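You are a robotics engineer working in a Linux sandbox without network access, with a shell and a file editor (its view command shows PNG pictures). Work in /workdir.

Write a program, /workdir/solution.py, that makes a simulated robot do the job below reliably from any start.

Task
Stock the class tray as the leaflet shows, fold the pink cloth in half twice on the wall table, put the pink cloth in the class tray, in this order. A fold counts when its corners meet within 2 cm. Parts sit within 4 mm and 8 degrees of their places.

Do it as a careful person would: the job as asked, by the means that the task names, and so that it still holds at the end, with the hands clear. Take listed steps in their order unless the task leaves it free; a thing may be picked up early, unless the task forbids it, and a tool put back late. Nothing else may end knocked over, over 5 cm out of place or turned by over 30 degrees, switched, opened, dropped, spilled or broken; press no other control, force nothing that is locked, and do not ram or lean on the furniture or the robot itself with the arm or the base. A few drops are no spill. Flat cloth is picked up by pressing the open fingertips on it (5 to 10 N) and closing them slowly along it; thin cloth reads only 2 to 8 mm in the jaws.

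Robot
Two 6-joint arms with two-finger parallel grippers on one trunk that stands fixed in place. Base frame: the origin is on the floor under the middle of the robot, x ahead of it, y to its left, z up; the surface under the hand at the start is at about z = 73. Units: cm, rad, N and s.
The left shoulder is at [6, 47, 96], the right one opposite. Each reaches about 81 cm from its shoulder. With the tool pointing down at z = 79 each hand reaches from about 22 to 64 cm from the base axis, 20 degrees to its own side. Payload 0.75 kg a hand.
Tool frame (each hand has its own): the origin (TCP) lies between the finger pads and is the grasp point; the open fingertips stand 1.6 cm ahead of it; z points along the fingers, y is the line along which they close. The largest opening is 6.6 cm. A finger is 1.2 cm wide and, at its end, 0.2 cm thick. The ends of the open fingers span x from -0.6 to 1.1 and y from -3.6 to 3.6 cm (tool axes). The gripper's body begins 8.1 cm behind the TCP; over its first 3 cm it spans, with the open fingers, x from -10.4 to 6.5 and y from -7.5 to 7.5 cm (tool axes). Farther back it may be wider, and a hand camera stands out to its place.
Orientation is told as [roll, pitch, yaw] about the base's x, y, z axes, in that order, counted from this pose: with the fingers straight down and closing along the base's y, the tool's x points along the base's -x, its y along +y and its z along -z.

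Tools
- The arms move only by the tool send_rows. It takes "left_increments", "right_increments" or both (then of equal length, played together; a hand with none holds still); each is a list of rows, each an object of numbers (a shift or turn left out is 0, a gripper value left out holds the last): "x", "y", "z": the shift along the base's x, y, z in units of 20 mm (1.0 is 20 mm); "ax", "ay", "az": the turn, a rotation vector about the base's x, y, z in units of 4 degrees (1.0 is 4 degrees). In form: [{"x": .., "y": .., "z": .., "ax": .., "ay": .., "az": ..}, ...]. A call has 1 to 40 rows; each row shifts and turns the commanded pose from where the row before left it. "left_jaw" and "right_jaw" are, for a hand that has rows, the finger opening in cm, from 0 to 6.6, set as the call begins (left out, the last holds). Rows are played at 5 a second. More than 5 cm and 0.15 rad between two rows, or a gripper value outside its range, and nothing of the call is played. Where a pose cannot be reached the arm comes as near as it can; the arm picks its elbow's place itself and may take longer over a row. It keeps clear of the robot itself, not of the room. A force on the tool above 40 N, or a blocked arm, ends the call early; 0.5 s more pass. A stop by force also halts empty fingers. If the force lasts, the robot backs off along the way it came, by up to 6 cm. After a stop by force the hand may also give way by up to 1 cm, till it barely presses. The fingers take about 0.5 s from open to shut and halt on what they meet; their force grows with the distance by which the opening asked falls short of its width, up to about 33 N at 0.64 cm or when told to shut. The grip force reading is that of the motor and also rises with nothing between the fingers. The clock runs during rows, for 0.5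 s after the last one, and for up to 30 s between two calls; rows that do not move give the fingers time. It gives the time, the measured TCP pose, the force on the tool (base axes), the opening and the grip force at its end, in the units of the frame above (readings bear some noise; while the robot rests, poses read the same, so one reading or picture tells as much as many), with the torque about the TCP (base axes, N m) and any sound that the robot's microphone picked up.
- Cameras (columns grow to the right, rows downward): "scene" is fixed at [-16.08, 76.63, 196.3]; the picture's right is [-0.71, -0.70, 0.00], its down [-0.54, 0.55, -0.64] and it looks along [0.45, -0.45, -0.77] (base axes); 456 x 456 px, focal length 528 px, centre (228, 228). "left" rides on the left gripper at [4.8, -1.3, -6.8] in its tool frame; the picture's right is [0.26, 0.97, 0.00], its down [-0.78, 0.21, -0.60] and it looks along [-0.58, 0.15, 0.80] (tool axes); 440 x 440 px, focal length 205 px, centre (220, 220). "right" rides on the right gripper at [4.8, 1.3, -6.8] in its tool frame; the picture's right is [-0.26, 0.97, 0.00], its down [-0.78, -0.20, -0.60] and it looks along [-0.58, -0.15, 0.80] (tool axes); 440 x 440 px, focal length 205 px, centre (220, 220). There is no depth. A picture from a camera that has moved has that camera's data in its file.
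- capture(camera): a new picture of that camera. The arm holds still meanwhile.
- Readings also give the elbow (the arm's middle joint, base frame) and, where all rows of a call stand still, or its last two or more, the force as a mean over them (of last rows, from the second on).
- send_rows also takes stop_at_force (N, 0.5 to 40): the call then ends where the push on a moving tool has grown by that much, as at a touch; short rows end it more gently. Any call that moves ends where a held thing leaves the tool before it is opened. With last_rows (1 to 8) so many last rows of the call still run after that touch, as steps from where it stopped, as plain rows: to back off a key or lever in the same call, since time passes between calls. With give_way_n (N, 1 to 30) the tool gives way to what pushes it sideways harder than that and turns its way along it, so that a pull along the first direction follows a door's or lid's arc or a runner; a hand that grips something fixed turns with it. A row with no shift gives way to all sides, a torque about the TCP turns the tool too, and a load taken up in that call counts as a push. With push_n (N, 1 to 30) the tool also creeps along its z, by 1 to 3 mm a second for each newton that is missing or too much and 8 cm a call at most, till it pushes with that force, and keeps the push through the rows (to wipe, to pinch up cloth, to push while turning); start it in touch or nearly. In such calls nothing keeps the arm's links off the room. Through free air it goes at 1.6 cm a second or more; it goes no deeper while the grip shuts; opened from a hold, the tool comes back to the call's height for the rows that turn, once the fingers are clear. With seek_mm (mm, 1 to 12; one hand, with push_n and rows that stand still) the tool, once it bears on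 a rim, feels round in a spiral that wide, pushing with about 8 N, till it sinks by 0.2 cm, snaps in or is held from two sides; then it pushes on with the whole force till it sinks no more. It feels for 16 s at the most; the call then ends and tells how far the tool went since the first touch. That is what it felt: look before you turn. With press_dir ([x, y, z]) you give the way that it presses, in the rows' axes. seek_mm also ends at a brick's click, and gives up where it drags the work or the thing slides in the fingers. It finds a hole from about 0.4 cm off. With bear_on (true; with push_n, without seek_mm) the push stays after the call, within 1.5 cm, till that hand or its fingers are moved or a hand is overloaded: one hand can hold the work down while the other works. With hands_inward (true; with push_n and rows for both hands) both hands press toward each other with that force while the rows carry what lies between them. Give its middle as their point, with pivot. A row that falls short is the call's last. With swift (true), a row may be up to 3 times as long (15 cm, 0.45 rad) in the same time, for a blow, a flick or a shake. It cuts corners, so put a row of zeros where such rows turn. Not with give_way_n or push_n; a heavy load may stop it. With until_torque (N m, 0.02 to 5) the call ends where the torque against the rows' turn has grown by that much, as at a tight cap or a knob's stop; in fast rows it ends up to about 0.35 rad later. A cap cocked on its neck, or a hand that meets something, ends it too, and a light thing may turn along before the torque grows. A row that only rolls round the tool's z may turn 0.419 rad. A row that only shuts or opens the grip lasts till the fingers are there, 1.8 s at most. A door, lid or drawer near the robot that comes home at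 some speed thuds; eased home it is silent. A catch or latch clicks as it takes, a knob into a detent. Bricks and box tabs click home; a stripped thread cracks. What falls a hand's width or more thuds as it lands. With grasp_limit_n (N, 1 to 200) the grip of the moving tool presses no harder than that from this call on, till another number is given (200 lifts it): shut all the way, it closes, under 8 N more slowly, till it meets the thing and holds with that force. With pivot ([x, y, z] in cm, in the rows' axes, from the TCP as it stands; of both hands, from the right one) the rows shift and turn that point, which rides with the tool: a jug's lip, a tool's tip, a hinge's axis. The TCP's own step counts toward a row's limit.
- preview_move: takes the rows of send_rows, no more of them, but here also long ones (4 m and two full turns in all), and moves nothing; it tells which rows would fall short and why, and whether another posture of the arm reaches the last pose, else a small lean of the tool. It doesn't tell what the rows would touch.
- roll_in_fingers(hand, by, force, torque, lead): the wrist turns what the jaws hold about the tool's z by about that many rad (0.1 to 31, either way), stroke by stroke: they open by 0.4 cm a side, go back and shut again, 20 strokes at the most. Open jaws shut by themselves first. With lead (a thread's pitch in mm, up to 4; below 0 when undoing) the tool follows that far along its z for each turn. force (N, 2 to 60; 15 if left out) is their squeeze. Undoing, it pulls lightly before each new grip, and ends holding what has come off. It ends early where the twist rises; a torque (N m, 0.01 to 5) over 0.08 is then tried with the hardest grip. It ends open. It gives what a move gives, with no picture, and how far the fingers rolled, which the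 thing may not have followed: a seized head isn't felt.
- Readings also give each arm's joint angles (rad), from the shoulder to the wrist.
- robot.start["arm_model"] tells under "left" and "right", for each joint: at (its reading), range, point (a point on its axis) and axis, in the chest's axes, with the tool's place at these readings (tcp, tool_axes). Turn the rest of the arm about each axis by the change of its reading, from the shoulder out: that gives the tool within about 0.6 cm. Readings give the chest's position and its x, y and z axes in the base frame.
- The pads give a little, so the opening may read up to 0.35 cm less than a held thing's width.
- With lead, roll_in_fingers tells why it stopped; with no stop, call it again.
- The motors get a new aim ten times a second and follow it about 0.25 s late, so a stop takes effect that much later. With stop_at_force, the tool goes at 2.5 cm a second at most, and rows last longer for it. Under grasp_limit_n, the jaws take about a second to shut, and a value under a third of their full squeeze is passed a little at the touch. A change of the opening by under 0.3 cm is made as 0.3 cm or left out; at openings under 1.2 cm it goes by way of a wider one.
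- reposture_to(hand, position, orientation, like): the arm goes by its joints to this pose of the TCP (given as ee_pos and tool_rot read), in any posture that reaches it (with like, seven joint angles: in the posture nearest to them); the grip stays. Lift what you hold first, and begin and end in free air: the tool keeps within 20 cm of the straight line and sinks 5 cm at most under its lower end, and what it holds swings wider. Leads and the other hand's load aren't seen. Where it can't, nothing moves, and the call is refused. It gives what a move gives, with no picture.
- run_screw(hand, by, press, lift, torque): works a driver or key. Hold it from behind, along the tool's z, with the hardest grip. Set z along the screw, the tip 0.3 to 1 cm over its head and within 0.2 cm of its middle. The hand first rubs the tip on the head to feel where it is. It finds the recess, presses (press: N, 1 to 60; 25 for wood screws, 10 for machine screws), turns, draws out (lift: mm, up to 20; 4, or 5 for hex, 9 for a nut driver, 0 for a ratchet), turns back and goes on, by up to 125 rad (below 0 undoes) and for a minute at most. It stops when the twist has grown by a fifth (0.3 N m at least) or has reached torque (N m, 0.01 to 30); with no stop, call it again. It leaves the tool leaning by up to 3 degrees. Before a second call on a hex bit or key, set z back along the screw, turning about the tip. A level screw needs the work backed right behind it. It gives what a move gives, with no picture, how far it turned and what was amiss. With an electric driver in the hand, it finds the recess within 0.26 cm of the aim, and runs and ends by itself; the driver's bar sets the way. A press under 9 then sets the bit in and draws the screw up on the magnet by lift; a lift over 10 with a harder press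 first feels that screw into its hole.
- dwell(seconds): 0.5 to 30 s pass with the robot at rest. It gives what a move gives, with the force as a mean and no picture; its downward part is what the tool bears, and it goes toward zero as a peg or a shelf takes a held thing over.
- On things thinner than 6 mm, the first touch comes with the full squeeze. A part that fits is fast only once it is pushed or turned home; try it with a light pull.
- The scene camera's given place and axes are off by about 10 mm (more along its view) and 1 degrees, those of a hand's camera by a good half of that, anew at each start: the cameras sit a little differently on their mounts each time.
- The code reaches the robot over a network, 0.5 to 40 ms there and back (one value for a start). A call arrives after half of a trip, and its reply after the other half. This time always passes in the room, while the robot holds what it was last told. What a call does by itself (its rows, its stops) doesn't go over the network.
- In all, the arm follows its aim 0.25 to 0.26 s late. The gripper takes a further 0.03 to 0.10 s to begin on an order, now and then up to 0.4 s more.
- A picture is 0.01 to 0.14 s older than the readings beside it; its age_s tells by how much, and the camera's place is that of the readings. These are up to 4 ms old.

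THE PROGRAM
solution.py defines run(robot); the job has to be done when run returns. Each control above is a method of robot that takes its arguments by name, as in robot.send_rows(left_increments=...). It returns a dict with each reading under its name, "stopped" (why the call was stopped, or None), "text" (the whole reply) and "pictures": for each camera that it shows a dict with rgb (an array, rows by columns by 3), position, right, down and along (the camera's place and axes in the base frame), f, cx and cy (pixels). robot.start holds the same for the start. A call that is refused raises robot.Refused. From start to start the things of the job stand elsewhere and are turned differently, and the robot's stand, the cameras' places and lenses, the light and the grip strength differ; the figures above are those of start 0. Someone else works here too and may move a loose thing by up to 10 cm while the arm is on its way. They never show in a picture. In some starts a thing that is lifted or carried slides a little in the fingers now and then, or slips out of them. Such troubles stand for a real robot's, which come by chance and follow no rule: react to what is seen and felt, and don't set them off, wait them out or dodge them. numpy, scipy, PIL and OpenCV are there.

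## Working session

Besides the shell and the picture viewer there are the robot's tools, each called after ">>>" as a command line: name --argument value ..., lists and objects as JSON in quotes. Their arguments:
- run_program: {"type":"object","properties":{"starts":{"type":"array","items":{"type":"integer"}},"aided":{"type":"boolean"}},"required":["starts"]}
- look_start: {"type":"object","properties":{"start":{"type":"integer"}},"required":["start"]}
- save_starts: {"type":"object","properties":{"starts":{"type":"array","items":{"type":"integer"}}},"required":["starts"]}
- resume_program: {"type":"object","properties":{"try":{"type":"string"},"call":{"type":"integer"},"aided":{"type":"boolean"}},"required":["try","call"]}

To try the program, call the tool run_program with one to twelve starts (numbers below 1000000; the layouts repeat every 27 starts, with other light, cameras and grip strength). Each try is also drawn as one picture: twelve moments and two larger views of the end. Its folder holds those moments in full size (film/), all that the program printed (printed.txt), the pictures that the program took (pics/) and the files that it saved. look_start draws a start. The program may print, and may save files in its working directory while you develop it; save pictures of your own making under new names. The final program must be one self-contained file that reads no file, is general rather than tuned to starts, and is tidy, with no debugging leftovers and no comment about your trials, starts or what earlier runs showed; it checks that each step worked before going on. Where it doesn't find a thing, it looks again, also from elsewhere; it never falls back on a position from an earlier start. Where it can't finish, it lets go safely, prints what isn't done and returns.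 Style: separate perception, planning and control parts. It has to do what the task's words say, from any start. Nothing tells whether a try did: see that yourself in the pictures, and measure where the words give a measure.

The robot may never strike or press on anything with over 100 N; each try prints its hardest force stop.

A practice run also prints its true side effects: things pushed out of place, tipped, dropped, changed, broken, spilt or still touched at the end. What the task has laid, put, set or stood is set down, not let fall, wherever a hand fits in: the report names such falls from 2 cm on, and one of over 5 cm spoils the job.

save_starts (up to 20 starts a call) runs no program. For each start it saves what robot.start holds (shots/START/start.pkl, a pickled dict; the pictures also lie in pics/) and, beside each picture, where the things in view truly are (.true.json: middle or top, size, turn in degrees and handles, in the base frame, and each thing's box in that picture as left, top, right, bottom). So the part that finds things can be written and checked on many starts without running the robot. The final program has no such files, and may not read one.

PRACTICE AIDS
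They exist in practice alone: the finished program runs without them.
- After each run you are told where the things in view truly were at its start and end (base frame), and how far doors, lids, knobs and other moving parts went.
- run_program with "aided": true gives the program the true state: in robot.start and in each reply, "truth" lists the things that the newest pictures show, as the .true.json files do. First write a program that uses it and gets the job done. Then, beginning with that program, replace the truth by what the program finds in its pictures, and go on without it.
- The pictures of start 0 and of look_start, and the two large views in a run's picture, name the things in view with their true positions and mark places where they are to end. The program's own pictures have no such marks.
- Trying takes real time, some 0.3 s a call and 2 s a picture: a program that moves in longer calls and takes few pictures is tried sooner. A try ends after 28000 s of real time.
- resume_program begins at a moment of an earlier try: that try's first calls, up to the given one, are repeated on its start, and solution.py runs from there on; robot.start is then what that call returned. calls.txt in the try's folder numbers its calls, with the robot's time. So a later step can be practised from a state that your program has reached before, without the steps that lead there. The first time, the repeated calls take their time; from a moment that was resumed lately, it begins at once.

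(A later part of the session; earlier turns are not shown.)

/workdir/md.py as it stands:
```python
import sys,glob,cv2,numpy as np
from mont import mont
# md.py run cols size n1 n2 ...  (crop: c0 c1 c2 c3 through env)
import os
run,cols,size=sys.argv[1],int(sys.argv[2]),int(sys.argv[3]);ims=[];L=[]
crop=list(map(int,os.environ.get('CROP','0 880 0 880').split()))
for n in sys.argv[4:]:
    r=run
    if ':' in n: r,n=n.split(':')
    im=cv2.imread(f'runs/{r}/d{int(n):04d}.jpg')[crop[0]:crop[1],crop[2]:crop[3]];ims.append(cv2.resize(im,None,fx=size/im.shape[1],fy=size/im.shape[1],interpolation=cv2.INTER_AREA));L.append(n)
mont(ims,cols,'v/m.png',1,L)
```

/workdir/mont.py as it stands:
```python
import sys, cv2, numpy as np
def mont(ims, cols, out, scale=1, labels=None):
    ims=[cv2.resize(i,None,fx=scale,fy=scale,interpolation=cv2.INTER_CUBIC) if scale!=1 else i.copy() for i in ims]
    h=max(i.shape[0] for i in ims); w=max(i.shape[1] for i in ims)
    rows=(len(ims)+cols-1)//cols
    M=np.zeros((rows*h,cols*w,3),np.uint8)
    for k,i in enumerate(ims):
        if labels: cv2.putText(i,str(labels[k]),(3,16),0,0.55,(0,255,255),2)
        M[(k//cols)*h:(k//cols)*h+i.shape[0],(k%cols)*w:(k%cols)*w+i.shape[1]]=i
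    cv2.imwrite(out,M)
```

>>> run_program --starts '[270,271,276,281]' --aided true

```text
start 270: the program ran to its end; ended at 240 s after 161 calls; force stops 0; side effects: none; picture: runs/057_start270/film.png
truly, at the start (base frame, cm): class tray middle [53.4, -29.7, 76.4], turned -93.0 degrees; ribbon spool middle [43.7, 37.9, 74.5], turned 152.0 degrees; ribbon spool middle [48.1, 51.0, 74.2], turned -62.0 degrees; ribbon spool middle [45.3, 25.8, 73.9], turned 90.0 degrees; ribbon spool middle [36.4, 48.5, 74.4], turned -161.0 degrees; ribbon spool middle [73.2, 49.2, 73.9], turned -35.0 degrees; stamen tube middle [35.3, 34.2, 76.4], turned -33.0 degrees; stamen tube middle [38.0, 26.5, 73.9], turned 175.0 degrees; stamen tube middle [51.9, 33.8, 77.0], turned -110.0 degrees; stamen tube middle [72.5, 34.0, 76.4], turned -66.0 degrees; tint pot middle [57.7, 36.3, 75.7], turned -70.0 degrees; tint pot middle [59.5, 43.9, 75.7], turned 123.0 degrees; pink cloth middle [49.1, 2.8, 73.1], its own corners [[35.4, 19.5, 73.1], [34.9, -13.7, 73.1], [62.6, -13.5, 73.1], [63.2, 18.6, 73.1]], 98% lying open; wall table top [56.1, 5.0, 73.0], turned -90.0 degrees; class tray top [47.6, -29.5, 73.5], turned -93.0 degrees; parts board middle [52.2, 39.5, 74.1], turned -90.0 degrees
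truly, at the end (base frame, cm): class tray middle [53.4, -29.7, 76.4], turned -93.0 degrees; ribbon spool middle [43.7, 37.9, 74.5], turned 152.0 degrees; ribbon spool middle [48.1, 51.0, 74.2], turned -62.0 degrees; ribbon spool middle [45.3, 25.8, 73.9], turned 90.0 degrees; ribbon spool middle [36.4, 48.5, 74.4], turned -161.0 degrees; ribbon spool middle [73.2, 49.2, 73.9], turned -35.0 degrees; stamen tube middle [35.3, 34.2, 76.4], turned -33.0 degrees; stamen tube middle [38.0, 26.5, 73.9], turned 175.0 degrees; stamen tube middle [51.9, 33.8, 77.0], turned -110.0 degrees; stamen tube middle [72.5, 34.0, 76.4], turned -66.0 degrees; tint pot middle [57.7, 36.3, 75.7], turned -70.0 degrees; tint pot middle [59.5, 43.9, 75.7], turned 123.0 degrees; pink cloth middle [46.0, -31.1, 74.2], its own corners [[51.9, -22.8, 73.6], [52.9, -24.7, 74.0], [52.1, -25.1, 73.8], [52.0, -23.3, 73.7]], 24% lying open; wall table top [56.1, 5.0, 73.0], turned -90.0 degrees; class tray top [47.6, -29.5, 73.5], turned -93.0 degrees; parts board middle [52.2, 39.5, 74.1], turned -90.0 degrees

start 271: the program ran to its end; ended at 205 s after 140 calls; force stops 0; side effects: none; picture: runs/057_start271/film.png
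truly, at the start (base frame, cm): class tray middle [58.3, -30.9, 76.4], turned -88.0 degrees; ribbon spool middle [35.8, 43.5, 74.3], turned 88.0 degrees; ribbon spool middle [53.8, 51.9, 73.9], turned 106.0 degrees; ribbon spool middle [40.4, 51.0, 74.2], turned -170.0 degrees; ribbon spool middle [48.6, 32.9, 74.5], turned -166.0 degrees; ribbon spool middle [40.9, 26.0, 73.9], turned -171.0 degrees; stamen tube middle [75.9, 39.3, 76.4], turned 57.0 degrees; stamen tube middle [56.9, 26.4, 73.9], turned 169.0 degrees; stamen tube middle [60.5, 52.0, 76.4], turned 2.0 degrees; stamen tube middle [47.2, 26.2, 76.4], turned -57.0 degrees; tint pot middle [74.5, 48.4, 75.1], turned 117.0 degrees; tint pot middle [53.3, 39.5, 75.7], turned 138.0 degrees; pink cloth middle [51.6, 3.6, 73.1], its own corners [[36.9, 19.6, 73.1], [38.5, -13.7, 73.1], [66.3, -11.8, 73.4], [64.8, 20.3, 73.1]], 100% lying open; wall table top [56.1, 5.0, 73.0], turned -90.0 degrees; class tray top [52.5, -31.0, 73.5], turned -88.0 degrees; parts board middle [52.2, 39.5, 74.1], turned -90.0 degrees
truly, at the end (base frame, cm): class tray middle [58.3, -30.9, 76.4], turned -88.0 degrees; ribbon spool middle [35.8, 43.5, 74.3], turned 88.0 degrees; ribbon spool middle [53.8, 51.9, 73.9], turned 106.0 degrees; ribbon spool middle [40.4, 51.0, 74.2], turned -170.0 degrees; ribbon spool middle [48.6, 32.9, 74.5], turned -166.0 degrees; ribbon spool middle [40.9, 26.0, 73.9], turned -171.0 degrees; stamen tube middle [75.9, 39.3, 76.4], turned 57.0 degrees; stamen tube middle [58.6, 26.1, 73.9], turned 0.0 degrees; stamen tube middle [60.5, 52.0, 76.4], turned 2.0 degrees; tint pot middle [74.5, 48.4, 75.1], turned 117.0 degrees; tint pot middle [53.3, 39.5, 75.7], turned 138.0 degrees; pink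 cloth middle [51.9, -32.4, 74.2], its own corners [[56.4, -26.0, 73.6], [59.9, -24.7, 73.6], [56.9, -20.6, 73.6], [56.5, -26.5, 73.6]], 28% lying open; class tray top [52.5, -31.0, 73.5], turned -88.0 degrees; parts board middle [52.2, 39.5, 74.1], turned -90.0 degrees; leaflet middle [72.0, 7.2, 87.7], turned -90.0 degrees

start 276: the program ran to its end; ended at 242 s after 161 calls; force stops 0; side effects: none; picture: runs/057_start276/film.png
truly, at the start (base frame, cm): class tray middle [54.1, -35.1, 76.4], turned 96.0 degrees; ribbon spool middle [31.1, 22.8, 74.2], turned 25.0 degrees; ribbon spool middle [40.9, 46.0, 74.2], turned -35.0 degrees; ribbon spool middle [30.4, 37.5, 74.3], turned -5.0 degrees; ribbon spool middle [69.5, 35.1, 73.9], turned -56.0 degrees; ribbon spool middle [54.4, 47.5, 73.9], turned -151.0 degrees; stamen tube middle [44.8, 29.5, 77.0], turned 24.0 degrees; stamen tube middle [66.1, 31.8, 73.8], turned 87.0 degrees; stamen tube middle [53.5, 26.3, 77.0], turned -6.0 degrees; stamen tube middle [44.4, 35.8, 77.0], turned -97.0 degrees; tint pot middle [32.3, 30.1, 75.7], turned -103.0 degrees; tint pot middle [68.1, 42.4, 75.1], turned -100.0 degrees; pink cloth middle [45.7, 1.5, 73.1], its own corners [[31.8, 18.0, 73.1], [31.7, -15.2, 73.1], [59.4, -14.6, 73.1], [59.6, 17.5, 73.1]], 98% lying open; wall table top [51.0, 0.0, 73.0], turned -90.0 degrees; class tray top [59.8, -34.5, 73.5], turned 96.0 degrees; parts board middle [47.2, 34.5, 74.1], turned -90.0 degrees
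truly, at the end (base frame, cm): class tray middle [54.1, -35.1, 76.4], turned 96.0 degrees; ribbon spool middle [31.1, 22.8, 74.2], turned 25.0 degrees; ribbon spool middle [40.9, 46.0, 74.2], turned -35.0 degrees; ribbon spool middle [30.4, 37.5, 74.3], turned -5.0 degrees; ribbon spool middle [69.5, 35.1, 73.9], turned -56.0 degrees; ribbon spool middle [54.4, 47.5, 73.9], turned -151.0 degrees; stamen tube middle [44.8, 29.5, 77.0], turned 24.0 degrees; stamen tube middle [66.1, 31.8, 73.8], turned 87.0 degrees; stamen tube middle [53.5, 26.3, 77.0], turned -6.0 degrees; stamen tube middle [44.4, 35.8, 77.0], turned -97.0 degrees; tint pot middle [32.3, 30.1, 75.7], turned -103.0 degrees; tint pot middle [68.1, 42.4, 75.1], turned -100.0 degrees; pink cloth middle [58.9, -34.9, 73.9], its own corners [[63.8, -26.7, 73.6], [65.3, -26.4, 74.0], [63.9, -24.8, 73.6], [64.0, -27.4, 73.6]], 26% lying open; wall table top [51.0, 0.0, 73.0], turned -90.0 degrees; class tray top [59.8, -34.5, 73.5], turned 96.0 degrees; parts board middle [47.2, 34.5, 74.1], turned -90.0 degrees

start 281: the program ran to its end; ended at 235 s after 161 calls; force stops 1, the hardest at 67 N; side effects: none; picture: runs/057_start281/film.png
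truly, at the start (base frame, cm): class tray middle [49.5, -26.5, 76.4], turned -91.0 degrees; ribbon spool middle [32.8, 58.9, 73.9], turned -67.0 degrees; ribbon spool middle [41.3, 57.9, 73.9], turned 71.0 degrees; ribbon spool middle [29.8, 48.5, 74.2], turned 97.0 degrees; ribbon spool middle [67.4, 44.4, 73.9], turned 115.0 degrees; ribbon spool middle [36.9, 45.5, 74.5], turned -173.0 degrees; stamen tube middle [56.1, 43.2, 77.0], turned -44.0 degrees; stamen tube middle [46.2, 46.2, 77.0], turned 144.0 degrees; stamen tube middle [61.6, 50.9, 77.0], turned -179.0 degrees; stamen tube middle [47.2, 30.2, 76.4], turned 177.0 degrees; tint pot middle [32.6, 31.5, 74.3], turned -171.0 degrees; tint pot middle [56.9, 56.0, 75.1], turned -115.0 degrees; pink cloth middle [44.3, 8.7, 73.1], its own corners [[29.0, 24.0, 73.1], [31.8, -9.1, 73.1], [59.3, -6.2, 73.1], [56.8, 25.8, 73.1]], 99% lying open; wall table top [51.0, 10.0, 73.0], turned -90.0 degrees; class tray top [43.7, -26.4, 73.5], turned -91.0 degrees; parts board middle [47.2, 44.5, 74.1], turned -90.0 degrees
truly, at the end (base frame, cm): class tray middle [49.5, -26.5, 76.4], turned -91.0 degrees; ribbon spool middle [32.8, 58.9, 73.9], turned -67.0 degrees; ribbon spool middle [41.3, 57.9, 73.9], turned 71.0 degrees; ribbon spool middle [29.8, 48.5, 74.2], turned 97.0 degrees; ribbon spool middle [67.4, 44.4, 73.9], turned 115.0 degrees; ribbon spool middle [36.9, 45.5, 74.5], turned -173.0 degrees; stamen tube middle [56.1, 43.2, 77.0], turned -44.0 degrees; stamen tube middle [46.2, 46.2, 77.0], turned 144.0 degrees; stamen tube middle [61.6, 50.9, 77.0], turned -179.0 degrees; stamen tube middle [49.6, 31.6, 73.9], turned 122.0 degrees; tint pot middle [32.6, 31.5, 74.3], turned -171.0 degrees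; tint pot middle [56.9, 56.0, 75.1], turned -115.0 degrees; pink cloth middle [42.7, -28.5, 74.2], its own corners [[48.8, -21.1, 73.6], [49.4, -20.9, 73.8], [49.3, -22.0, 73.7], [49.0, -21.8, 73.6]], 23% lying open; wall table top [51.0, 10.0, 73.0], turned -90.0 degrees; class tray top [43.7, -26.4, 73.5], turned -91.0 degrees; parts board middle [47.2, 44.5, 74.1], turned -90.0 degrees
```

```bash
cd /workdir && for k in 270 271; do echo == $k; cat runs/057_start$k/out.txt; done
```

```text
== 270
  cloth [ 34.67 -13.79  62.57 -13.8   62.97  18.74  35.14  19.39] 35.4 19.5 73.1 | 34.9 -13.7 73.1 | 62.6 -13.5 73.1 | 63.2 18.6 73.1 spread 42.9
room 56 [ 32.  -45.2  73. ] 0.96 11 [-0.46  0.17 -0.34  1.65  0.96  4.12] [ 0.11 -0.57  0.2   0.52  0.68  1.04]
strip [33.52 -2.   73.  ] 2.84 35.4 19.5 73.1 | 34.9 -13.7 73.1 | 62.6 -13.5 73.1 | 63.2 18.6 73.1 spread 42.9
  pressed [(array([ 0.33, -0.25,  0.1 ]), 8.1), (array([0.49, 0.32, 0.62]), 8.1)] (array([3.66, 0.  , 0.  ]), array([4.13, 0.  , 0.  ]))
  slid [(array([ 3.94, -0.8 ,  0.08]), 9.6), (array([4.76, 0.7 , 0.67]), 9.1)]
  cloth [ 39.32 -14.66  67.14 -13.23  66.18  18.36  38.6   19.34] 39.2 19.4 73.1 | 39.7 -14.5 73.1 | 67.3 -12.9 73.1 | 66.4 18.0 73.1 spread 42.8
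strip [35.63 -2.   73.  ] 7.05 39.2 19.4 73.1 | 39.7 -14.5 73.1 | 67.3 -12.9 73.1 | 66.4 18.0 73.1 spread 42.8
  cloth [ 39.28 -14.66  67.15 -13.22  66.16  18.32  38.66  19.34] 39.2 19.4 73.1 | 39.7 -14.5 73.1 | 67.3 -12.9 73.1 | 66.4 18.0 73.1 spread 42.8
  grab [(array([ 0.22, -0.21, -0.11]), 0.24, 0), (array([0.49, 0.09, 0.34]), 0.21, 0)]
  lifted [0.24, 0.21]
  led [(array([-0.07, -0.08, -0.03]), 0.24), (array([-0.44, -0.36, -0.63]), 0.21)]
  led [(array([0.07, 0.05, 0.24]), 0.24), (array([ 0.  , -0.  ,  0.01]), 0.21)]
  led [(array([ 0.04, -0.26, -0.  ]), 0.24), (array([0.08, 0.12, 0.28]), 0.21)]
  107 strip [48.04 19.26 35.21 18.49] T 47.9 19.4 73.1 | 47.1 -14.6 73.1 | 47.2 -14.3 73.1 | 47.9 18.7 73.2 spread 34.0
  109 strip [47.8  19.26 35.34 18.48] T 47.9 19.4 73.1 | 47.1 -14.6 73.1 | 47.2 -14.3 73.1 | 47.9 18.7 73.2 spread 34.0
  115 hang -0.1 0.0 0.1 | -6.5 -2.2 10.5 | -6.1 -3.4 10.3 | -0.0 -0.7 0.1 spread 12.4 pred [-5.98 -2.27 10.49] lean 35.17
  118 grip -0.1 0.0 0.1 | -5.6 -2.3 10.5 | -6.3 -3.5 10.3 | -0.0 -0.7 0.1 spread 12.4 L [-6.01 -4.89 12.01] 0.21 R [-6.98 -9.18 19.29]
  led [(array([-0.02, -0.01, -0.27]), 0.21), (array([-0.03,  0.24, -0.12]), 0.21)]
  120 led -0.1 0.0 0.1 | 0.3 -8.7 13.9 | -0.1 -8.9 12.2 | 0.1 -0.7 0.1 spread 16.3 L [ -2.03 -10.01  12.73] 0.21 R [-10.25  -9.76  12.88]
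  led [(array([-0.04,  0.07, -0.11]), 0.21), (array([-0.  , -0.24, -0.22]), 0.21)]
  122 led -0.1 0.0 0.1 | -0.0 -1.0 2.8 | -0.3 -1.3 1.2 | 0.1 -0.7 0.1 spread 2.9 L [-2.34 -2.23  1.59] 0.21 R [-10.5   -2.54   2.19]
  LOST AIM right [ -0.07  -2.54   0.21  23.56  -0.29 -23.55] [ 1.07  0.55  1.74  2.15  0.03 -2.53]
  127 right off -0.0 0.0 0.1 | 0.2 -1.0 2.8 | -0.1 -1.2 1.2 | 0.1 -0.7 0.1 spread 2.9 L [-2.12 -2.2   1.55] 0.21 R [-14.02 -13.53  12.22]
  131 done -0.1 0.0 0.1 | 0.5 -0.1 0.5 | 0.2 -1.5 0.3 | 0.1 -0.7 0.2 spread 1.5 L [-2.06  1.36 10.09] 1.50 R [-14.01 -13.67  12.25]
  LOST AIM right [  -0.28   -9.8    -4.6  -121.52    9.81  121.9 ] [ 1.07  0.52  1.75  2.27  0.01 -2.65]
  UNFOLD right [ 1.07  0.52  1.75  2.27  0.01 -2.65]
  136 packet [35.74  3.71 49.14  3.32 48.04 19.93 34.96 19.85] T 47.7 19.3 73.1 | 48.3 19.2 73.5 | 48.0 17.8 73.3 | 47.9 18.6 73.2 spread 1.5
  138 packet [35.79  3.72 49.41  3.14 48.12 19.37 34.91 20.1 ] T 47.7 19.3 73.1 | 48.3 19.2 73.5 | 48.0 17.8 73.3 | 47.9 18.6 73.2 spread 1.5
packet size [-0.5  -0.09]
DONE fold 138
  low [0.09 0.04 0.21] [-10.3 -13.2   8.9]
  under [ 0.28 -0.16  0.18] [-12.7 -17.    6.3]
  143 under [35.79  3.72 49.41  3.14 48.12 19.37 34.91 20.1 ] T 47.7 19.3 73.1 | 48.3 19.3 73.5 | 48.0 17.9 73.3 | 47.9 18.6 73.2 spread 1.4
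  spine 0.21
  151 in tray [35.79  3.72 49.41  3.14 48.12 19.37 34.91 20.1 ] T 51.9 -23.0 73.6 | 53.0 -25.0 74.0 | 52.1 -25.4 73.8 | 52.0 -23.6 73.7 spread 2.4
  157 packet [ 39.52 -39.6   53.02 -39.52  52.97 -22.57  38.97 -23.01] T 51.9 -22.8 73.6 | 52.9 -24.7 74.0 | 52.1 -25.1 73.8 | 52.0 -23.3 73.7 spread 2.3
  159 packet [ 39.75 -39.63  53.01 -39.56  53.15 -22.55  39.04 -23.35] T 51.9 -22.8 73.6 | 52.9 -24.7 74.0 | 52.1 -25.1 73.8 | 52.0 -23.3 73.7 spread 2.3
stowed [-12.85 -10.54   0.4   -9.91  -0.18   7.09 -14.25   5.69]
DONE stow 159
end 161 240.30 352.09 4.62
== 271
  cloth [ 38.32 -13.59  65.89 -11.8   64.37  20.56  36.62  19.68] 36.9 19.6 73.1 | 38.5 -13.7 73.1 | 66.3 -11.8 73.4 | 64.8 20.3 73.1 spread 43.0
room 56 [ 32. -45.  73.] 0.97 11 [ 0.52  0.03  0.08 -1.69  0.58  0.29] [ 0.88  0.54 -0.41 -1.42 -0.17 -5.21]
strip [35.12 -8.   73.  ] 6.03 36.9 19.6 73.1 | 38.5 -13.7 73.1 | 66.3 -11.8 73.4 | 64.8 20.3 73.1 spread 43.0
  cloth [ 38.34 -13.61  65.92 -11.79  64.37  20.5   36.62  19.73] 36.9 19.6 73.1 | 38.5 -13.7 73.1 | 66.3 -11.8 73.4 | 64.8 20.3 73.1 spread 43.0
  grab [(array([ 0.49, -0.56, -0.01]), 0.2, 0), (array([ 0.72,  0.46, -0.26]), 0.31, 0)]
  lifted [0.2, 0.27]
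  led [(array([ 0.27, -0.18,  0.07]), 0.2), (array([-0.15, -0.16, -0.06]), 0.27)]
  led [(array([-0.07,  0.01, -0.19]), 0.2), (array([0.34, 0.22, 0.61]), 0.27)]
  led [(array([-0.17,  0.2 , -0.06]), 0.2), (array([0.25, 0.05, 0.24]), 0.27)]
  86 strip [47.79 17.23 35.09 16.92] T 47.9 17.0 73.1 | 47.0 -16.9 73.1 | 46.8 -16.9 73.7 | 48.0 16.3 73.1 spread 33.9
  88 strip [47.79 17.2  35.13 16.88] T 47.9 17.0 73.1 | 47.0 -16.9 73.1 | 46.8 -16.9 73.6 | 48.0 16.3 73.1 spread 33.9
  94 hang -0.5 -0.9 0.1 | -4.7 -2.0 10.3 | -6.2 0.2 15.4 | -0.3 -1.6 0.1 spread 16.5 pred [-6.05 -2.23  9.86] lean 34.42
  97 grip -0.5 -0.9 0.1 | -5.6 -1.8 10.3 | -6.5 0.4 15.6 | -0.3 -1.6 0.1 spread 16.8 L [-6.07 -4.75 11.35] 0.19 R [-7.03 -8.99 18.75]
  led [(array([ 0.04,  0.  , -0.06]), 0.2), (array([-0.01, -0.04,  0.38]), 0.27)]
  99 led -0.5 -0.9 0.1 | 0.3 -8.4 14.4 | -2.8 -4.4 16.3 | -0.3 -1.6 0.1 spread 16.7 L [-1.97 -9.99 12.94] 0.20 R [-10.21 -10.03  13.38]
  led [(array([ 0.08,  0.12, -0.23]), 0.2), (array([ 0.03, -0.  ,  0.31]), 0.27)]
  101 led -0.5 -0.8 0.1 | 0.0 -0.7 3.1 | -3.4 3.0 5.3 | -0.4 -1.5 0.1 spread 7.5 L [-2.21 -2.18  1.47] 0.20 R [-10.47  -2.3    2.72]
  LOST AIM right [ -0.31  -2.26   0.33  16.92   0.07 -16.79] [ 1.04  0.48  1.84  1.91  0.03 -2.15]
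  106 right off -0.5 -0.8 0.1 | 0.2 -0.7 3.1 | -3.3 3.0 5.3 | -0.3 -1.5 0.1 spread 7.5 L [-2.06 -2.25  1.44] 0.20 R [-13.98 -14.3   11.55]
  110 done -0.5 -0.8 0.1 | 0.8 0.1 0.4 | -2.5 4.7 0.1 | -0.3 -1.5 0.1 spread 6.6 L [-2.17  1.34 10.08] 1.50 R [-13.97 -14.39  11.58]
  LOST AIM right [ -0.29 -10.83  -4.5  -96.63  11.42  96.88] [ 1.04  0.47  1.84  1.82  0.03 -2.06]
  UNFOLD right [ 1.04  0.47  1.84  1.82  0.03 -2.06]
  115 packet [35.5   2.74 49.44  0.91 48.43 19.38 34.84 19.16] T 47.3 16.4 73.1 | 48.6 17.3 73.4 | 45.3 21.9 73.1 | 47.5 15.7 73.1 spread 6.6
  117 packet [35.65  2.7  50.15  0.75 47.87 20.99 34.45 18.89] T 47.3 16.4 73.1 | 48.6 17.3 73.4 | 45.3 21.9 73.1 | 47.5 15.7 73.1 spread 6.6
packet size [0.26 1.88]
DONE fold 117
  low [ 0.09 -0.03 -0.11] [ -8.9 -10.4   5.4]
  under [-0.05  0.    0.09] [-1.6 -2.5  3.8]
  122 under [35.65  2.7  50.15  0.75 47.87 20.99 34.45 18.89] T 47.3 16.4 73.1 | 48.6 17.4 73.3 | 45.3 22.0 73.1 | 47.5 15.7 73.1 spread 6.7
  spine 0.82
  130 in tray [35.65  2.7  50.15  0.75 47.87 20.99 34.45 18.89] T 56.4 -26.0 73.6 | 59.9 -24.8 73.6 | 56.9 -20.6 73.6 | 56.5 -26.6 73.6 spread 6.0
  136 packet [ 46.16 -40.59  59.   -40.82  59.1  -20.22  44.88 -21.88] T 56.4 -26.0 73.6 | 59.9 -24.7 73.6 | 56.9 -20.6 73.6 | 56.5 -26.5 73.6 spread 5.9
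  138 packet [ 46.37 -41.62  59.27 -40.49  58.92 -19.9   44.74 -22.17] T 56.4 -26.0 73.6 | 59.9 -24.7 73.6 | 56.9 -20.6 73.6 | 56.5 -26.5 73.6 spread 5.9
stowed [-12.32 -10.6    0.61  -9.93   0.99  10.67 -13.26   8.9 ]
DONE stow 138
end 140 204.90 319.12 4.47
```

```bash
cd /workdir && for k in 276 281; do echo == $k; cat runs/057_start$k/out.txt; done
```

```text
== 276
  cloth [ 31.21 -15.12  59.01 -14.81  59.38  17.91  31.27  18.3 ] 31.8 18.0 73.1 | 31.7 -15.2 73.1 | 59.4 -14.6 73.1 | 59.6 17.5 73.1 spread 43.0
room 56 [ 26.6 -50.   73. ] 0.82 11 [ 0.94  0.03 -0.12 -2.51  1.56  1.34] [-0.13 -0.16 -0.11  1.15  1.3   0.22]
strip [29.02 -2.   73.  ] 4.63 31.8 18.0 73.1 | 31.7 -15.2 73.1 | 59.4 -14.6 73.1 | 59.6 17.5 73.1 spread 43.0
  pressed [(array([ 0.38, -0.26,  0.26]), 9.9), (array([0.39, 0.44, 0.37]), 10.4)] (array([2.13, 0.  , 0.  ]), array([2.19, 0.  , 0.  ]))
  slid [(array([ 2.32, -0.84,  0.25]), 8.3), (array([2.4 , 0.84, 0.39]), 8.3)]
  cloth [ 33.2  -15.2   60.87 -14.41  61.33  16.86  33.32  19.02] 34.2 18.7 73.1 | 33.9 -15.3 73.1 | 61.5 -14.2 73.1 | 62.0 16.5 73.1 spread 42.8
strip [30.02 -2.   73.  ] 6.64 34.2 18.7 73.1 | 33.9 -15.3 73.1 | 61.5 -14.2 73.1 | 62.0 16.5 73.1 spread 42.8
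  cloth [ 33.22 -15.19  60.89 -14.39  61.33  16.89  33.29  19.03] 34.2 18.7 73.1 | 33.9 -15.3 73.1 | 61.5 -14.2 73.1 | 62.0 16.5 73.1 spread 42.8
  grab [(array([ 0.47, -0.53,  0.19]), 0.22, 0), (array([0.48, 0.6 , 0.24]), 0.26, 0)]
  lifted [0.22, 0.26]
  led [(array([ 0.13, -0.26,  0.15]), 0.22), (array([ 0.  , -0.  ,  0.11]), 0.26)]
  led [(array([-0.04,  0.  , -0.04]), 0.22), (array([ 0.22, -0.05, -0.01]), 0.26)]
  led [(array([-0.23,  0.09, -0.02]), 0.22), (array([-0.29, -0.09, -0.07]), 0.26)]
  107 strip [46.52 12.59 33.62 12.08] T 46.7 12.3 73.1 | 45.9 -21.7 73.1 | 45.9 -21.5 73.2 | 46.8 11.7 73.1 spread 34.0
  109 strip [46.37 12.54 33.73 12.02] T 46.7 12.3 73.1 | 45.9 -21.7 73.1 | 45.9 -21.6 73.2 | 46.8 11.7 73.1 spread 34.0
  115 hang 0.1 -0.3 0.1 | -6.8 -0.8 10.5 | -6.8 -1.4 10.5 | 0.3 -0.9 0.1 spread 12.6 pred [-5.93 -1.95 10.04] lean 34.79
  118 grip 0.1 -0.3 0.1 | -5.0 -0.6 10.8 | -5.8 -1.4 10.5 | 0.3 -0.9 0.1 spread 12.1 L [-5.89 -4.56 11.54] 0.18 R [-6.94 -8.85 18.96]
  LOST AIM right [  0.07  -0.21   0.34  10.16   0.19 -10.51] [ 1.    0.48  1.79  0.99  0.05 -1.41]
  led [(array([-0.06, -0.18,  0.01]), 0.18), (array([ 0.13, -0.07,  0.02]), 0.26)]
  120 led 0.1 -0.3 0.1 | 0.5 -7.7 15.0 | 0.6 -7.9 13.9 | 0.3 -0.9 0.1 spread 16.6 L [ -2.05 -10.17  13.01] 0.18 R [-10.16 -10.08  13.01]
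  LOST AIM right [  0.65   3.72  -3.8  -29.33  -3.37  29.5 ] [ 1.09  0.81  1.51  0.42 -0.   -0.78]
  led [(array([-0.24, -0.68,  1.83]), 0.18), (array([-0.21, -1.28,  1.71]), 0.26)]
  122 led 0.1 -0.3 0.1 | 0.0 -0.5 5.8 | 0.1 -0.7 4.7 | 0.3 -0.9 0.1 spread 5.7 L [-2.55 -3.    3.56] 0.18 R [-10.83  -3.62   4.07]
  LOST AIM right [  1.8   -3.83   2.81 -43.22  -4.03  43.69] [ 1.12  0.77  1.55  1.38  0.01 -1.7 ]
  LOST AIM right [  0.09  -9.91  -2.5  -77.29   8.36  77.28] [ 1.13  0.73  1.57  1.51  0.02 -1.82]
  UNFOLD right [ 1.13  0.57  1.57  0.21  0.15 -0.53]
  129 right off 0.1 -0.3 0.1 | 0.0 -0.4 5.5 | 0.1 -0.5 4.3 | 0.3 -0.9 0.1 spread 5.4 L [-2.55 -2.8   3.23] 0.18 R [-13.65 -14.83   9.86]
  133 done 0.1 -0.3 0.1 | 1.3 0.9 0.2 | 0.4 1.7 0.1 | 0.4 -0.9 0.1 spread 2.6 L [-3.61  0.49 14.38] 1.48 R [-13.65 -14.92   9.88]
  136 packet [33.32 -3.21 47.46 -3.26   nan   nan   nan   nan] T 46.5 12.2 73.1 | 47.7 13.4 73.2 | 46.8 14.2 73.1 | 46.8 11.6 73.1 spread 2.6
  138 packet [33.68 -3.28 47.47 -3.37 47.34 14.42 33.84 14.13] T 46.5 12.2 73.1 | 47.7 13.4 73.2 | 46.8 14.2 73.1 | 46.8 11.6 73.1 spread 2.6
packet size [-0.33  1.06]
DONE fold 138
  low [ 0.14 -0.06  0.3 ] [ -9.7 -10.4   9.4]
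  under [ 0.5  -0.36  0.35] [ -8.3 -14.7  11.8]
  143 under [33.68 -3.28 47.47 -3.37 47.34 14.42 33.84 14.13] T 46.5 12.2 73.1 | 47.7 13.4 73.2 | 46.8 14.2 73.1 | 46.8 11.6 73.1 spread 2.6
  spine 0.44
  151 in tray [33.68 -3.28 47.47 -3.37 47.34 14.42 33.84 14.13] T 63.8 -26.7 73.6 | 65.3 -26.5 74.0 | 63.9 -24.9 73.6 | 64.0 -27.4 73.6 spread 2.5
  157 packet [ 52.31 -43.71  66.88 -42.91  64.66 -24.82  51.44 -25.9 ] T 63.8 -26.7 73.6 | 65.3 -26.4 74.0 | 63.9 -24.8 73.6 | 64.0 -27.4 73.6 spread 2.6
  159 packet [ 52.34 -43.75  66.6  -42.92  65.15 -24.16  51.44 -26.38] T 63.8 -26.7 73.6 | 65.3 -26.4 74.0 | 63.9 -24.8 73.6 | 64.0 -27.4 73.6 spread 2.6
stowed [  2.17   8.58 -12.1    9.27 -12.64  -9.54   1.22  -8.79]
DONE stow 159
end 161 242.40 372.57 4.59
== 281
  cloth [31.66 -8.88 59.16 -5.94 56.45 26.44 28.54 24.22] 29.0 24.0 73.1 | 31.8 -9.1 73.1 | 59.3 -6.2 73.1 | 56.8 25.8 73.1 spread 42.9
room 56 [ 26.8 -39.8  73. ] 0.97 11 [-0.1   0.08 -0.23 -0.54  2.21 -0.46] [ 1.52  0.17 -0.36 -2.23 -0.51  0.94]
strip [29.29 -8.   73.  ] 4.78 29.0 24.0 73.1 | 31.8 -9.1 73.1 | 59.3 -6.2 73.1 | 56.8 25.8 73.1 spread 42.9
  pressed [(array([ 0.09, -0.14,  0.02]), 11.1), (array([0.36, 0.38, 0.27]), 6.6)] (array([5.06, 0.  , 0.  ]), array([1.94, 0.  , 0.  ]))
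STOP 62 stopped in row 8 (left hand): the force on the tool passed its limit at 67 N (the readings are from after the stop); the commanded pose is now the measured one
  slid [(array([ 3.07, -0.79,  0.49]), 6.6), (array([1.74, 0.85, 0.25]), 0.8)]
  cloth [33.04 -8.35 60.64 -5.28 58.48 25.93 30.49 25.67] 31.3 25.4 73.1 | 33.3 -8.5 73.1 | 60.9 -5.5 73.1 | 59.2 25.3 73.1 spread 42.8
strip [30.01 -8.   73.  ] 6.21 31.3 25.4 73.1 | 33.3 -8.5 73.1 | 60.9 -5.5 73.1 | 59.2 25.3 73.1 spread 42.8
  cloth [33.02 -8.35 60.6  -5.29 58.47 25.96 30.47 25.67] 31.3 25.4 73.1 | 33.3 -8.5 73.1 | 60.9 -5.5 73.1 | 59.2 25.3 73.1 spread 42.8
  grab [(array([ 0.01, -0.04,  0.05]), 0.24, 0), (array([ 0.46,  0.72, -0.01]), 0.22, 0)]
  lifted [0.22, 0.22]
  led [(array([ 0.2 , -0.37,  0.3 ]), 0.22), (array([-0.13, -0.26, -0.53]), 0.22)]
  led [(array([ 0.05,  0.12, -0.03]), 0.22), (array([0.18, 0.15, 0.77]), 0.22)]
  led [(array([-0.09, -0.  , -0.03]), 0.24), (array([0.19, 0.33, 0.5 ]), 0.22)]
  107 strip [46.33 21.92 33.7  21.41] T 46.7 21.6 73.1 | 45.1 -12.3 73.1 | 45.2 -12.1 73.1 | 46.8 20.9 73.1 spread 33.9
  109 strip [46.32 21.9  33.75 21.37] T 46.7 21.6 73.1 | 45.1 -12.3 73.1 | 45.2 -12.1 73.1 | 46.8 20.9 73.1 spread 33.9
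  LOST AIM right [ 0.04 -0.87 -3.7  -0.67  2.2   0.88] [ 0.93  0.87  0.75  0.46  0.98 -0.77]
  115 hang -0.3 -1.2 0.1 | -7.7 -2.1 10.9 | -8.2 -2.8 11.0 | -0.1 -1.8 0.1 spread 13.6 pred [-6.17 -1.72 10.9 ] lean 38.57
  118 grip -0.3 -1.2 0.1 | -5.5 -2.3 11.0 | -5.8 -2.8 11.0 | -0.1 -1.8 0.1 spread 12.3 L [-6.15 -4.31 12.34] 0.20 R [-7.16 -9.12 19.34]
  led [(array([ 0.01, -0.06, -0.02]), 0.2), (array([-0.02, -0.01,  0.08]), 0.22)]
  120 led -0.3 -1.2 0.1 | 0.3 -9.2 13.8 | 0.3 -9.3 13.3 | -0.1 -1.8 0.1 spread 15.9 L [ -1.99 -10.06  12.97] 0.20 R [-10.19 -10.01  13.07]
  led [(array([0.09, 0.05, 0.06]), 0.2), (array([-0.06, -0.15, -0.29]), 0.22)]
  122 led -0.3 -1.2 0.1 | 0.1 -1.5 2.7 | 0.1 -1.6 2.1 | -0.1 -1.8 0.1 spread 2.6 L [-2.21 -2.25  1.76] 0.20 R [-10.52  -2.46   2.1 ]
  127 right off -0.3 -1.2 0.1 | 0.3 -1.4 2.7 | 0.3 -1.5 2.1 | -0.1 -1.8 0.1 spread 2.7 L [-2.05 -2.2   1.71] 0.20 R [-14.23 -14.29  10.91]
  131 done -0.3 -1.2 0.1 | 0.2 -0.4 0.2 | 0.5 -1.4 0.1 | -0.1 -1.8 0.1 spread 1.4 L [-2.12  1.6  10.34] 1.52 R [-14.22 -14.37  10.95]
  UNFOLD right [ 1.11  0.43  1.64 -0.08  0.26 -0.22]
  136 packet [34.06  5.48 46.63  5.93   nan   nan   nan   nan] T 46.0 20.7 73.1 | 46.5 21.5 73.2 | 46.8 20.5 73.1 | 46.2 20.1 73.1 spread 1.4
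  138 packet [34.09  5.43 46.85  5.84 46.25 21.74 32.9  22.93] T 46.0 20.7 73.1 | 46.5 21.5 73.2 | 46.8 20.5 73.1 | 46.2 20.1 73.1 spread 1.4
packet size [-0.84  0.29]
DONE fold 138
  low [ 0.01 -0.06  0.11] [-9.2 -9.6  3.6]
  under [ 0.11 -0.19 -0.04] [-14.  -17.8   6.5]
  143 under [34.09  5.43 46.85  5.84 46.25 21.74 32.9  22.93] T 46.0 21.2 73.1 | 46.4 22.0 73.2 | 46.8 21.0 73.1 | 46.2 20.6 73.1 spread 1.4
  spine 0.24
  151 in tray [34.09  5.43 46.85  5.84 46.25 21.74 32.9  22.93] T 48.8 -21.3 73.6 | 49.5 -21.3 73.8 | 49.3 -22.3 73.7 | 48.9 -22.1 73.6 spread 1.1
  157 packet [ 37.   -36.23  49.57 -36.49    nan    nan    nan    nan] T 48.8 -21.1 73.6 | 49.4 -20.9 73.8 | 49.3 -22.0 73.7 | 49.0 -21.8 73.6 spread 1.1
  159 packet [ 37.18 -36.24  49.41 -36.66  50.31 -20.6   36.38 -18.94] T 48.8 -21.1 73.6 | 49.4 -20.9 73.8 | 49.3 -22.0 73.7 | 49.0 -21.8 73.6 spread 1.1
stowed [-12.27 -10.15  -0.04 -10.6    0.88   5.47 -13.05   7.14]
DONE stow 159
end 161 235.10 344.19 4.63
```

View /workdir/runs/057_start270/film.png

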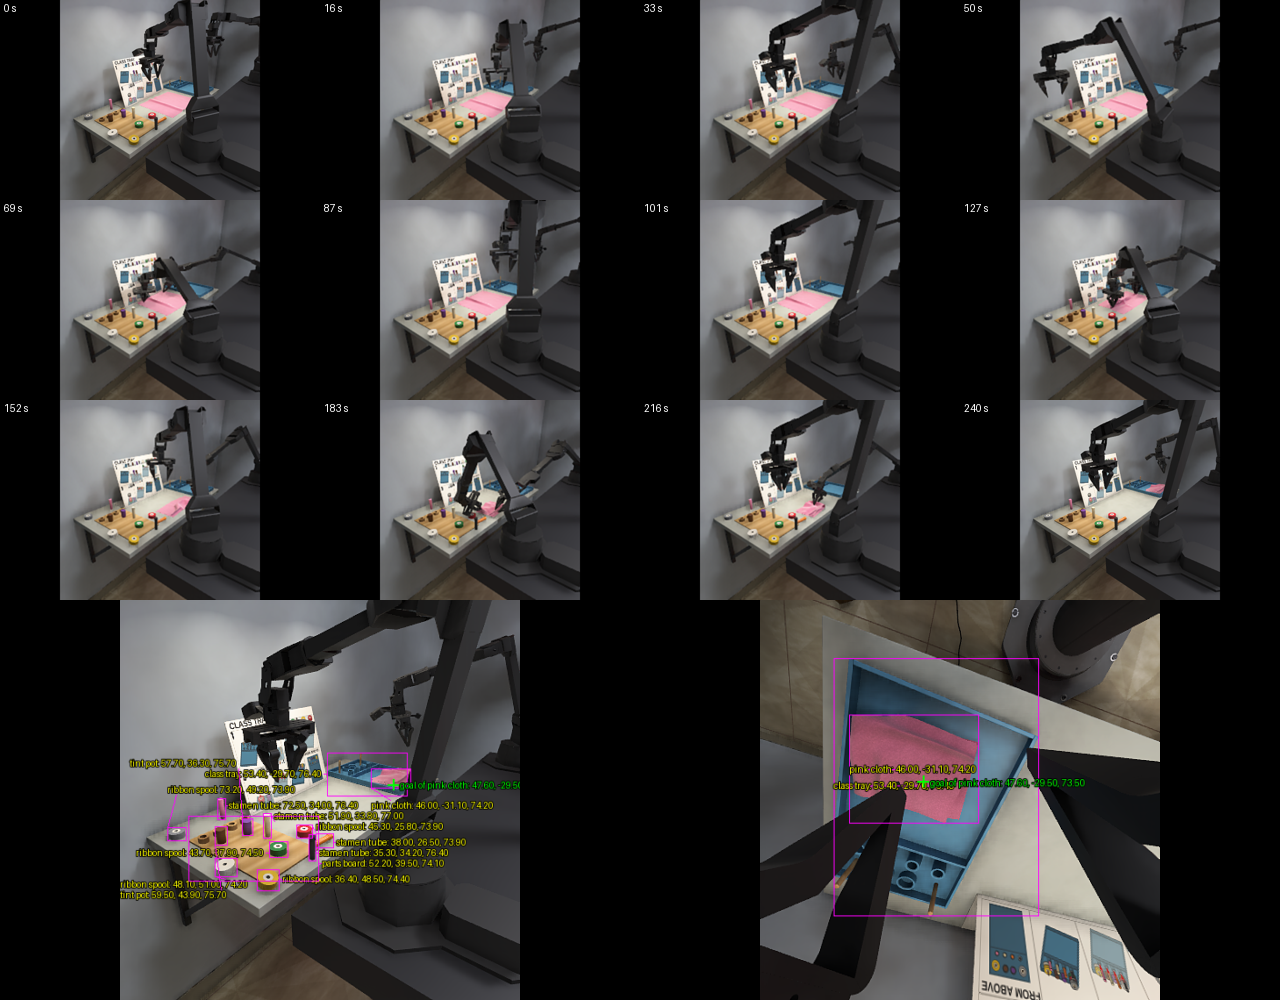

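```bash
cd /workdir && python md.py 057_start271 4 440 86 94 97 99 101 110 117 138 057_start270:107 057_start270:115 057_start270:118 057_start270:120 057_start270:122 057_start270:131 057_start270:138 057_start270:159
```

```text
(no output)
```

View /workdir/v/m.png

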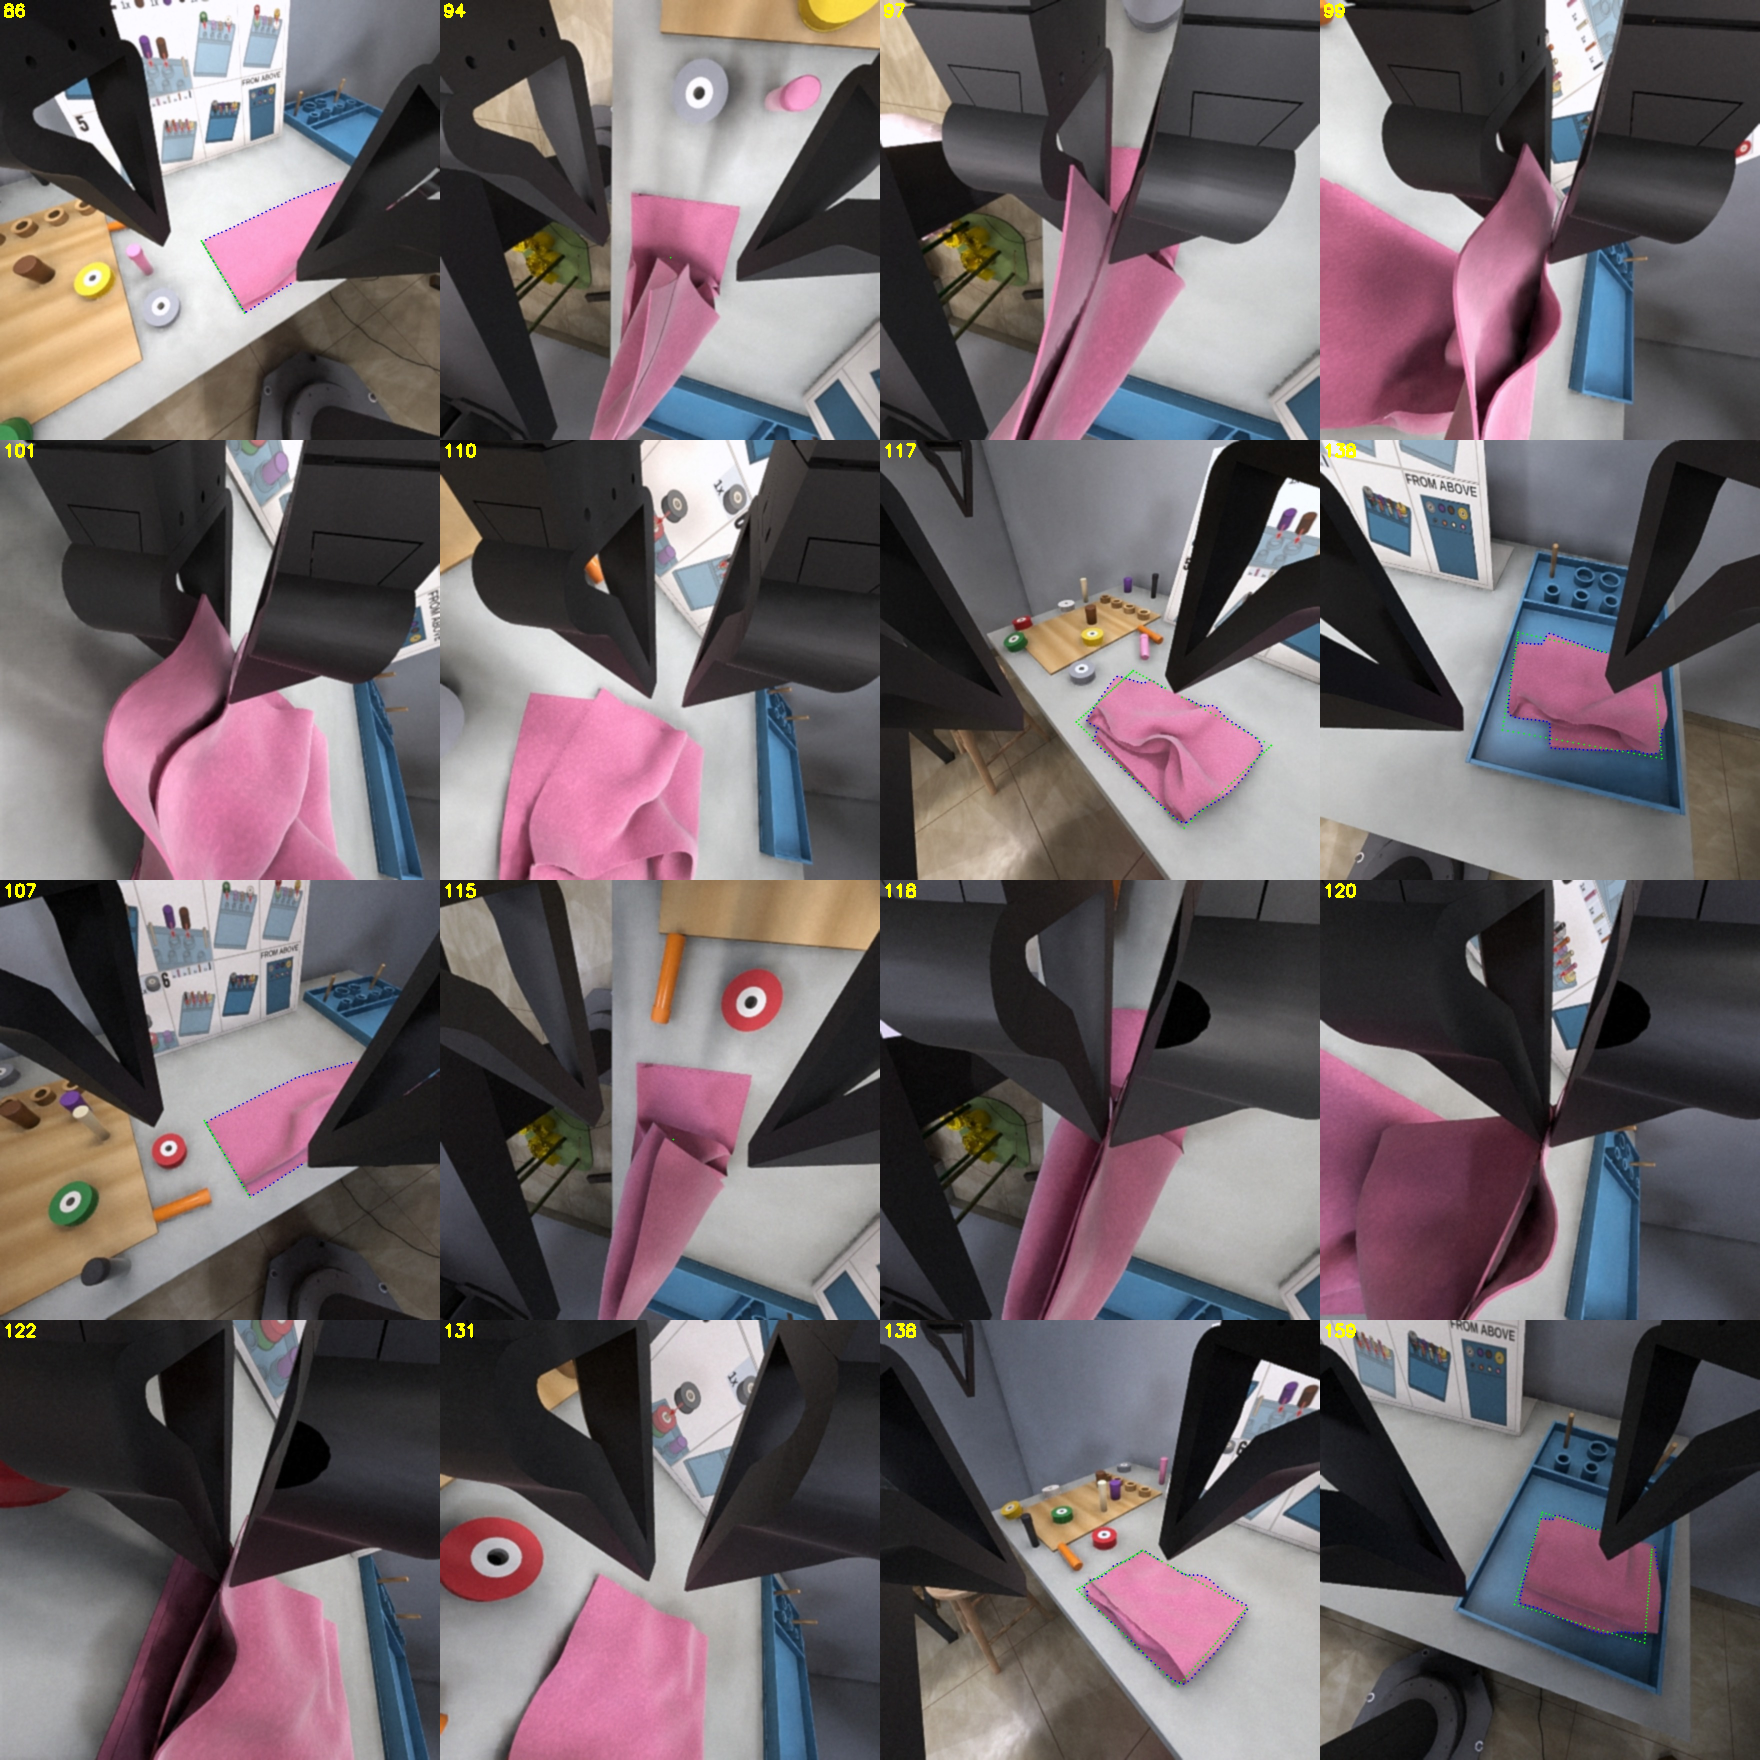

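```bash
cd /workdir && ls -ltr exp | awk '{print $5,$8,$9}' | tr '\n' ';'; echo; ls runs | sed 's/_start/ /' | awk '{a[$1]=a[$1]","$2} END{for(k in a) print k a[k]}' | sort | tr '\n' ' '; ls *.md *.txt 2>/dev/null
```

```text
  ;1852 10:14 collect.py;3421 10:29 fold1.py;5336 10:38 fold2.py;3547 10:38 common.py;1549 10:45 p2.py;3597 10:51 fold3.py;2320 11:04 cl.py;1308 11:04 p3.py;1146 11:19 fold4.py;3198 11:37 p4.py;3633 11:47 fold5.py;3357 12:00 fold6.py;2022 12:14 p5.py;1526 12:24 p6.py;3673 12:32 fold7.py;2736 12:42 p7.py;1148 13:25 p9.py;2301 13:33 p10.py;1051 13:41 p11.py;3513 13:44 p12.py;1886 13:52 f1.py;2117 13:52 p13.py;1378 13:57 p8.py;2107 13:57 p14.py;802 14:26 p16.py;2483 14:43 p15.py;575 14:51 p17.py;2934 15:11 p18.py;2410 15:11 cl2.py;2972 15:28 p19.py;3405 15:46 h.py;3122 15:46 p20.py;3122 15:54 p20_good.py;989 15:56 collect2.py;748 16:41 j1.py;491 16:50 j2.py;505 17:40 x1.py;397 17:48 s1.py;3689 19:07 dbg.py;574 19:07 s2.py;
003,0 004,0,1,3,6 005,0,1 006,0,1,2,4 007,0,1,2,4 008,0,1,2,4 009,0,1,2,4 010,2 011,2 012,0,1,2,4,5,7 013,0 014,0,2,4 015,0 016,4 017,1,23,25,3,4,7 018,0,1,4 019,1 020,1 021,0,1,4 022,0,1,4,7 023,0 024,7 025,0 026,4 027,0 028,4 029,0,1,4,7 030,4 031,0,1,4,7 032,0,1,4,7 033,0 034,7 035,0 036,12,13,21,6 037,0 038,0 039,0,1,12,7 040,12 041,0,1,13,7 042,0,1,13,7 043,0,13,7 044,0,13,7 045,0,1,10,11,2,3,4,5,6,7,8,9 046,12,13,14,15,16,17,18,19,20,21,22,23 047,0,12,3,4 048,0 049,0 050,0 051,3 052,0,1,11,3,6,7 053,6 054,6 055,0,1,11,6 056,0,1,11,6 057,270,271,276,281 
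```

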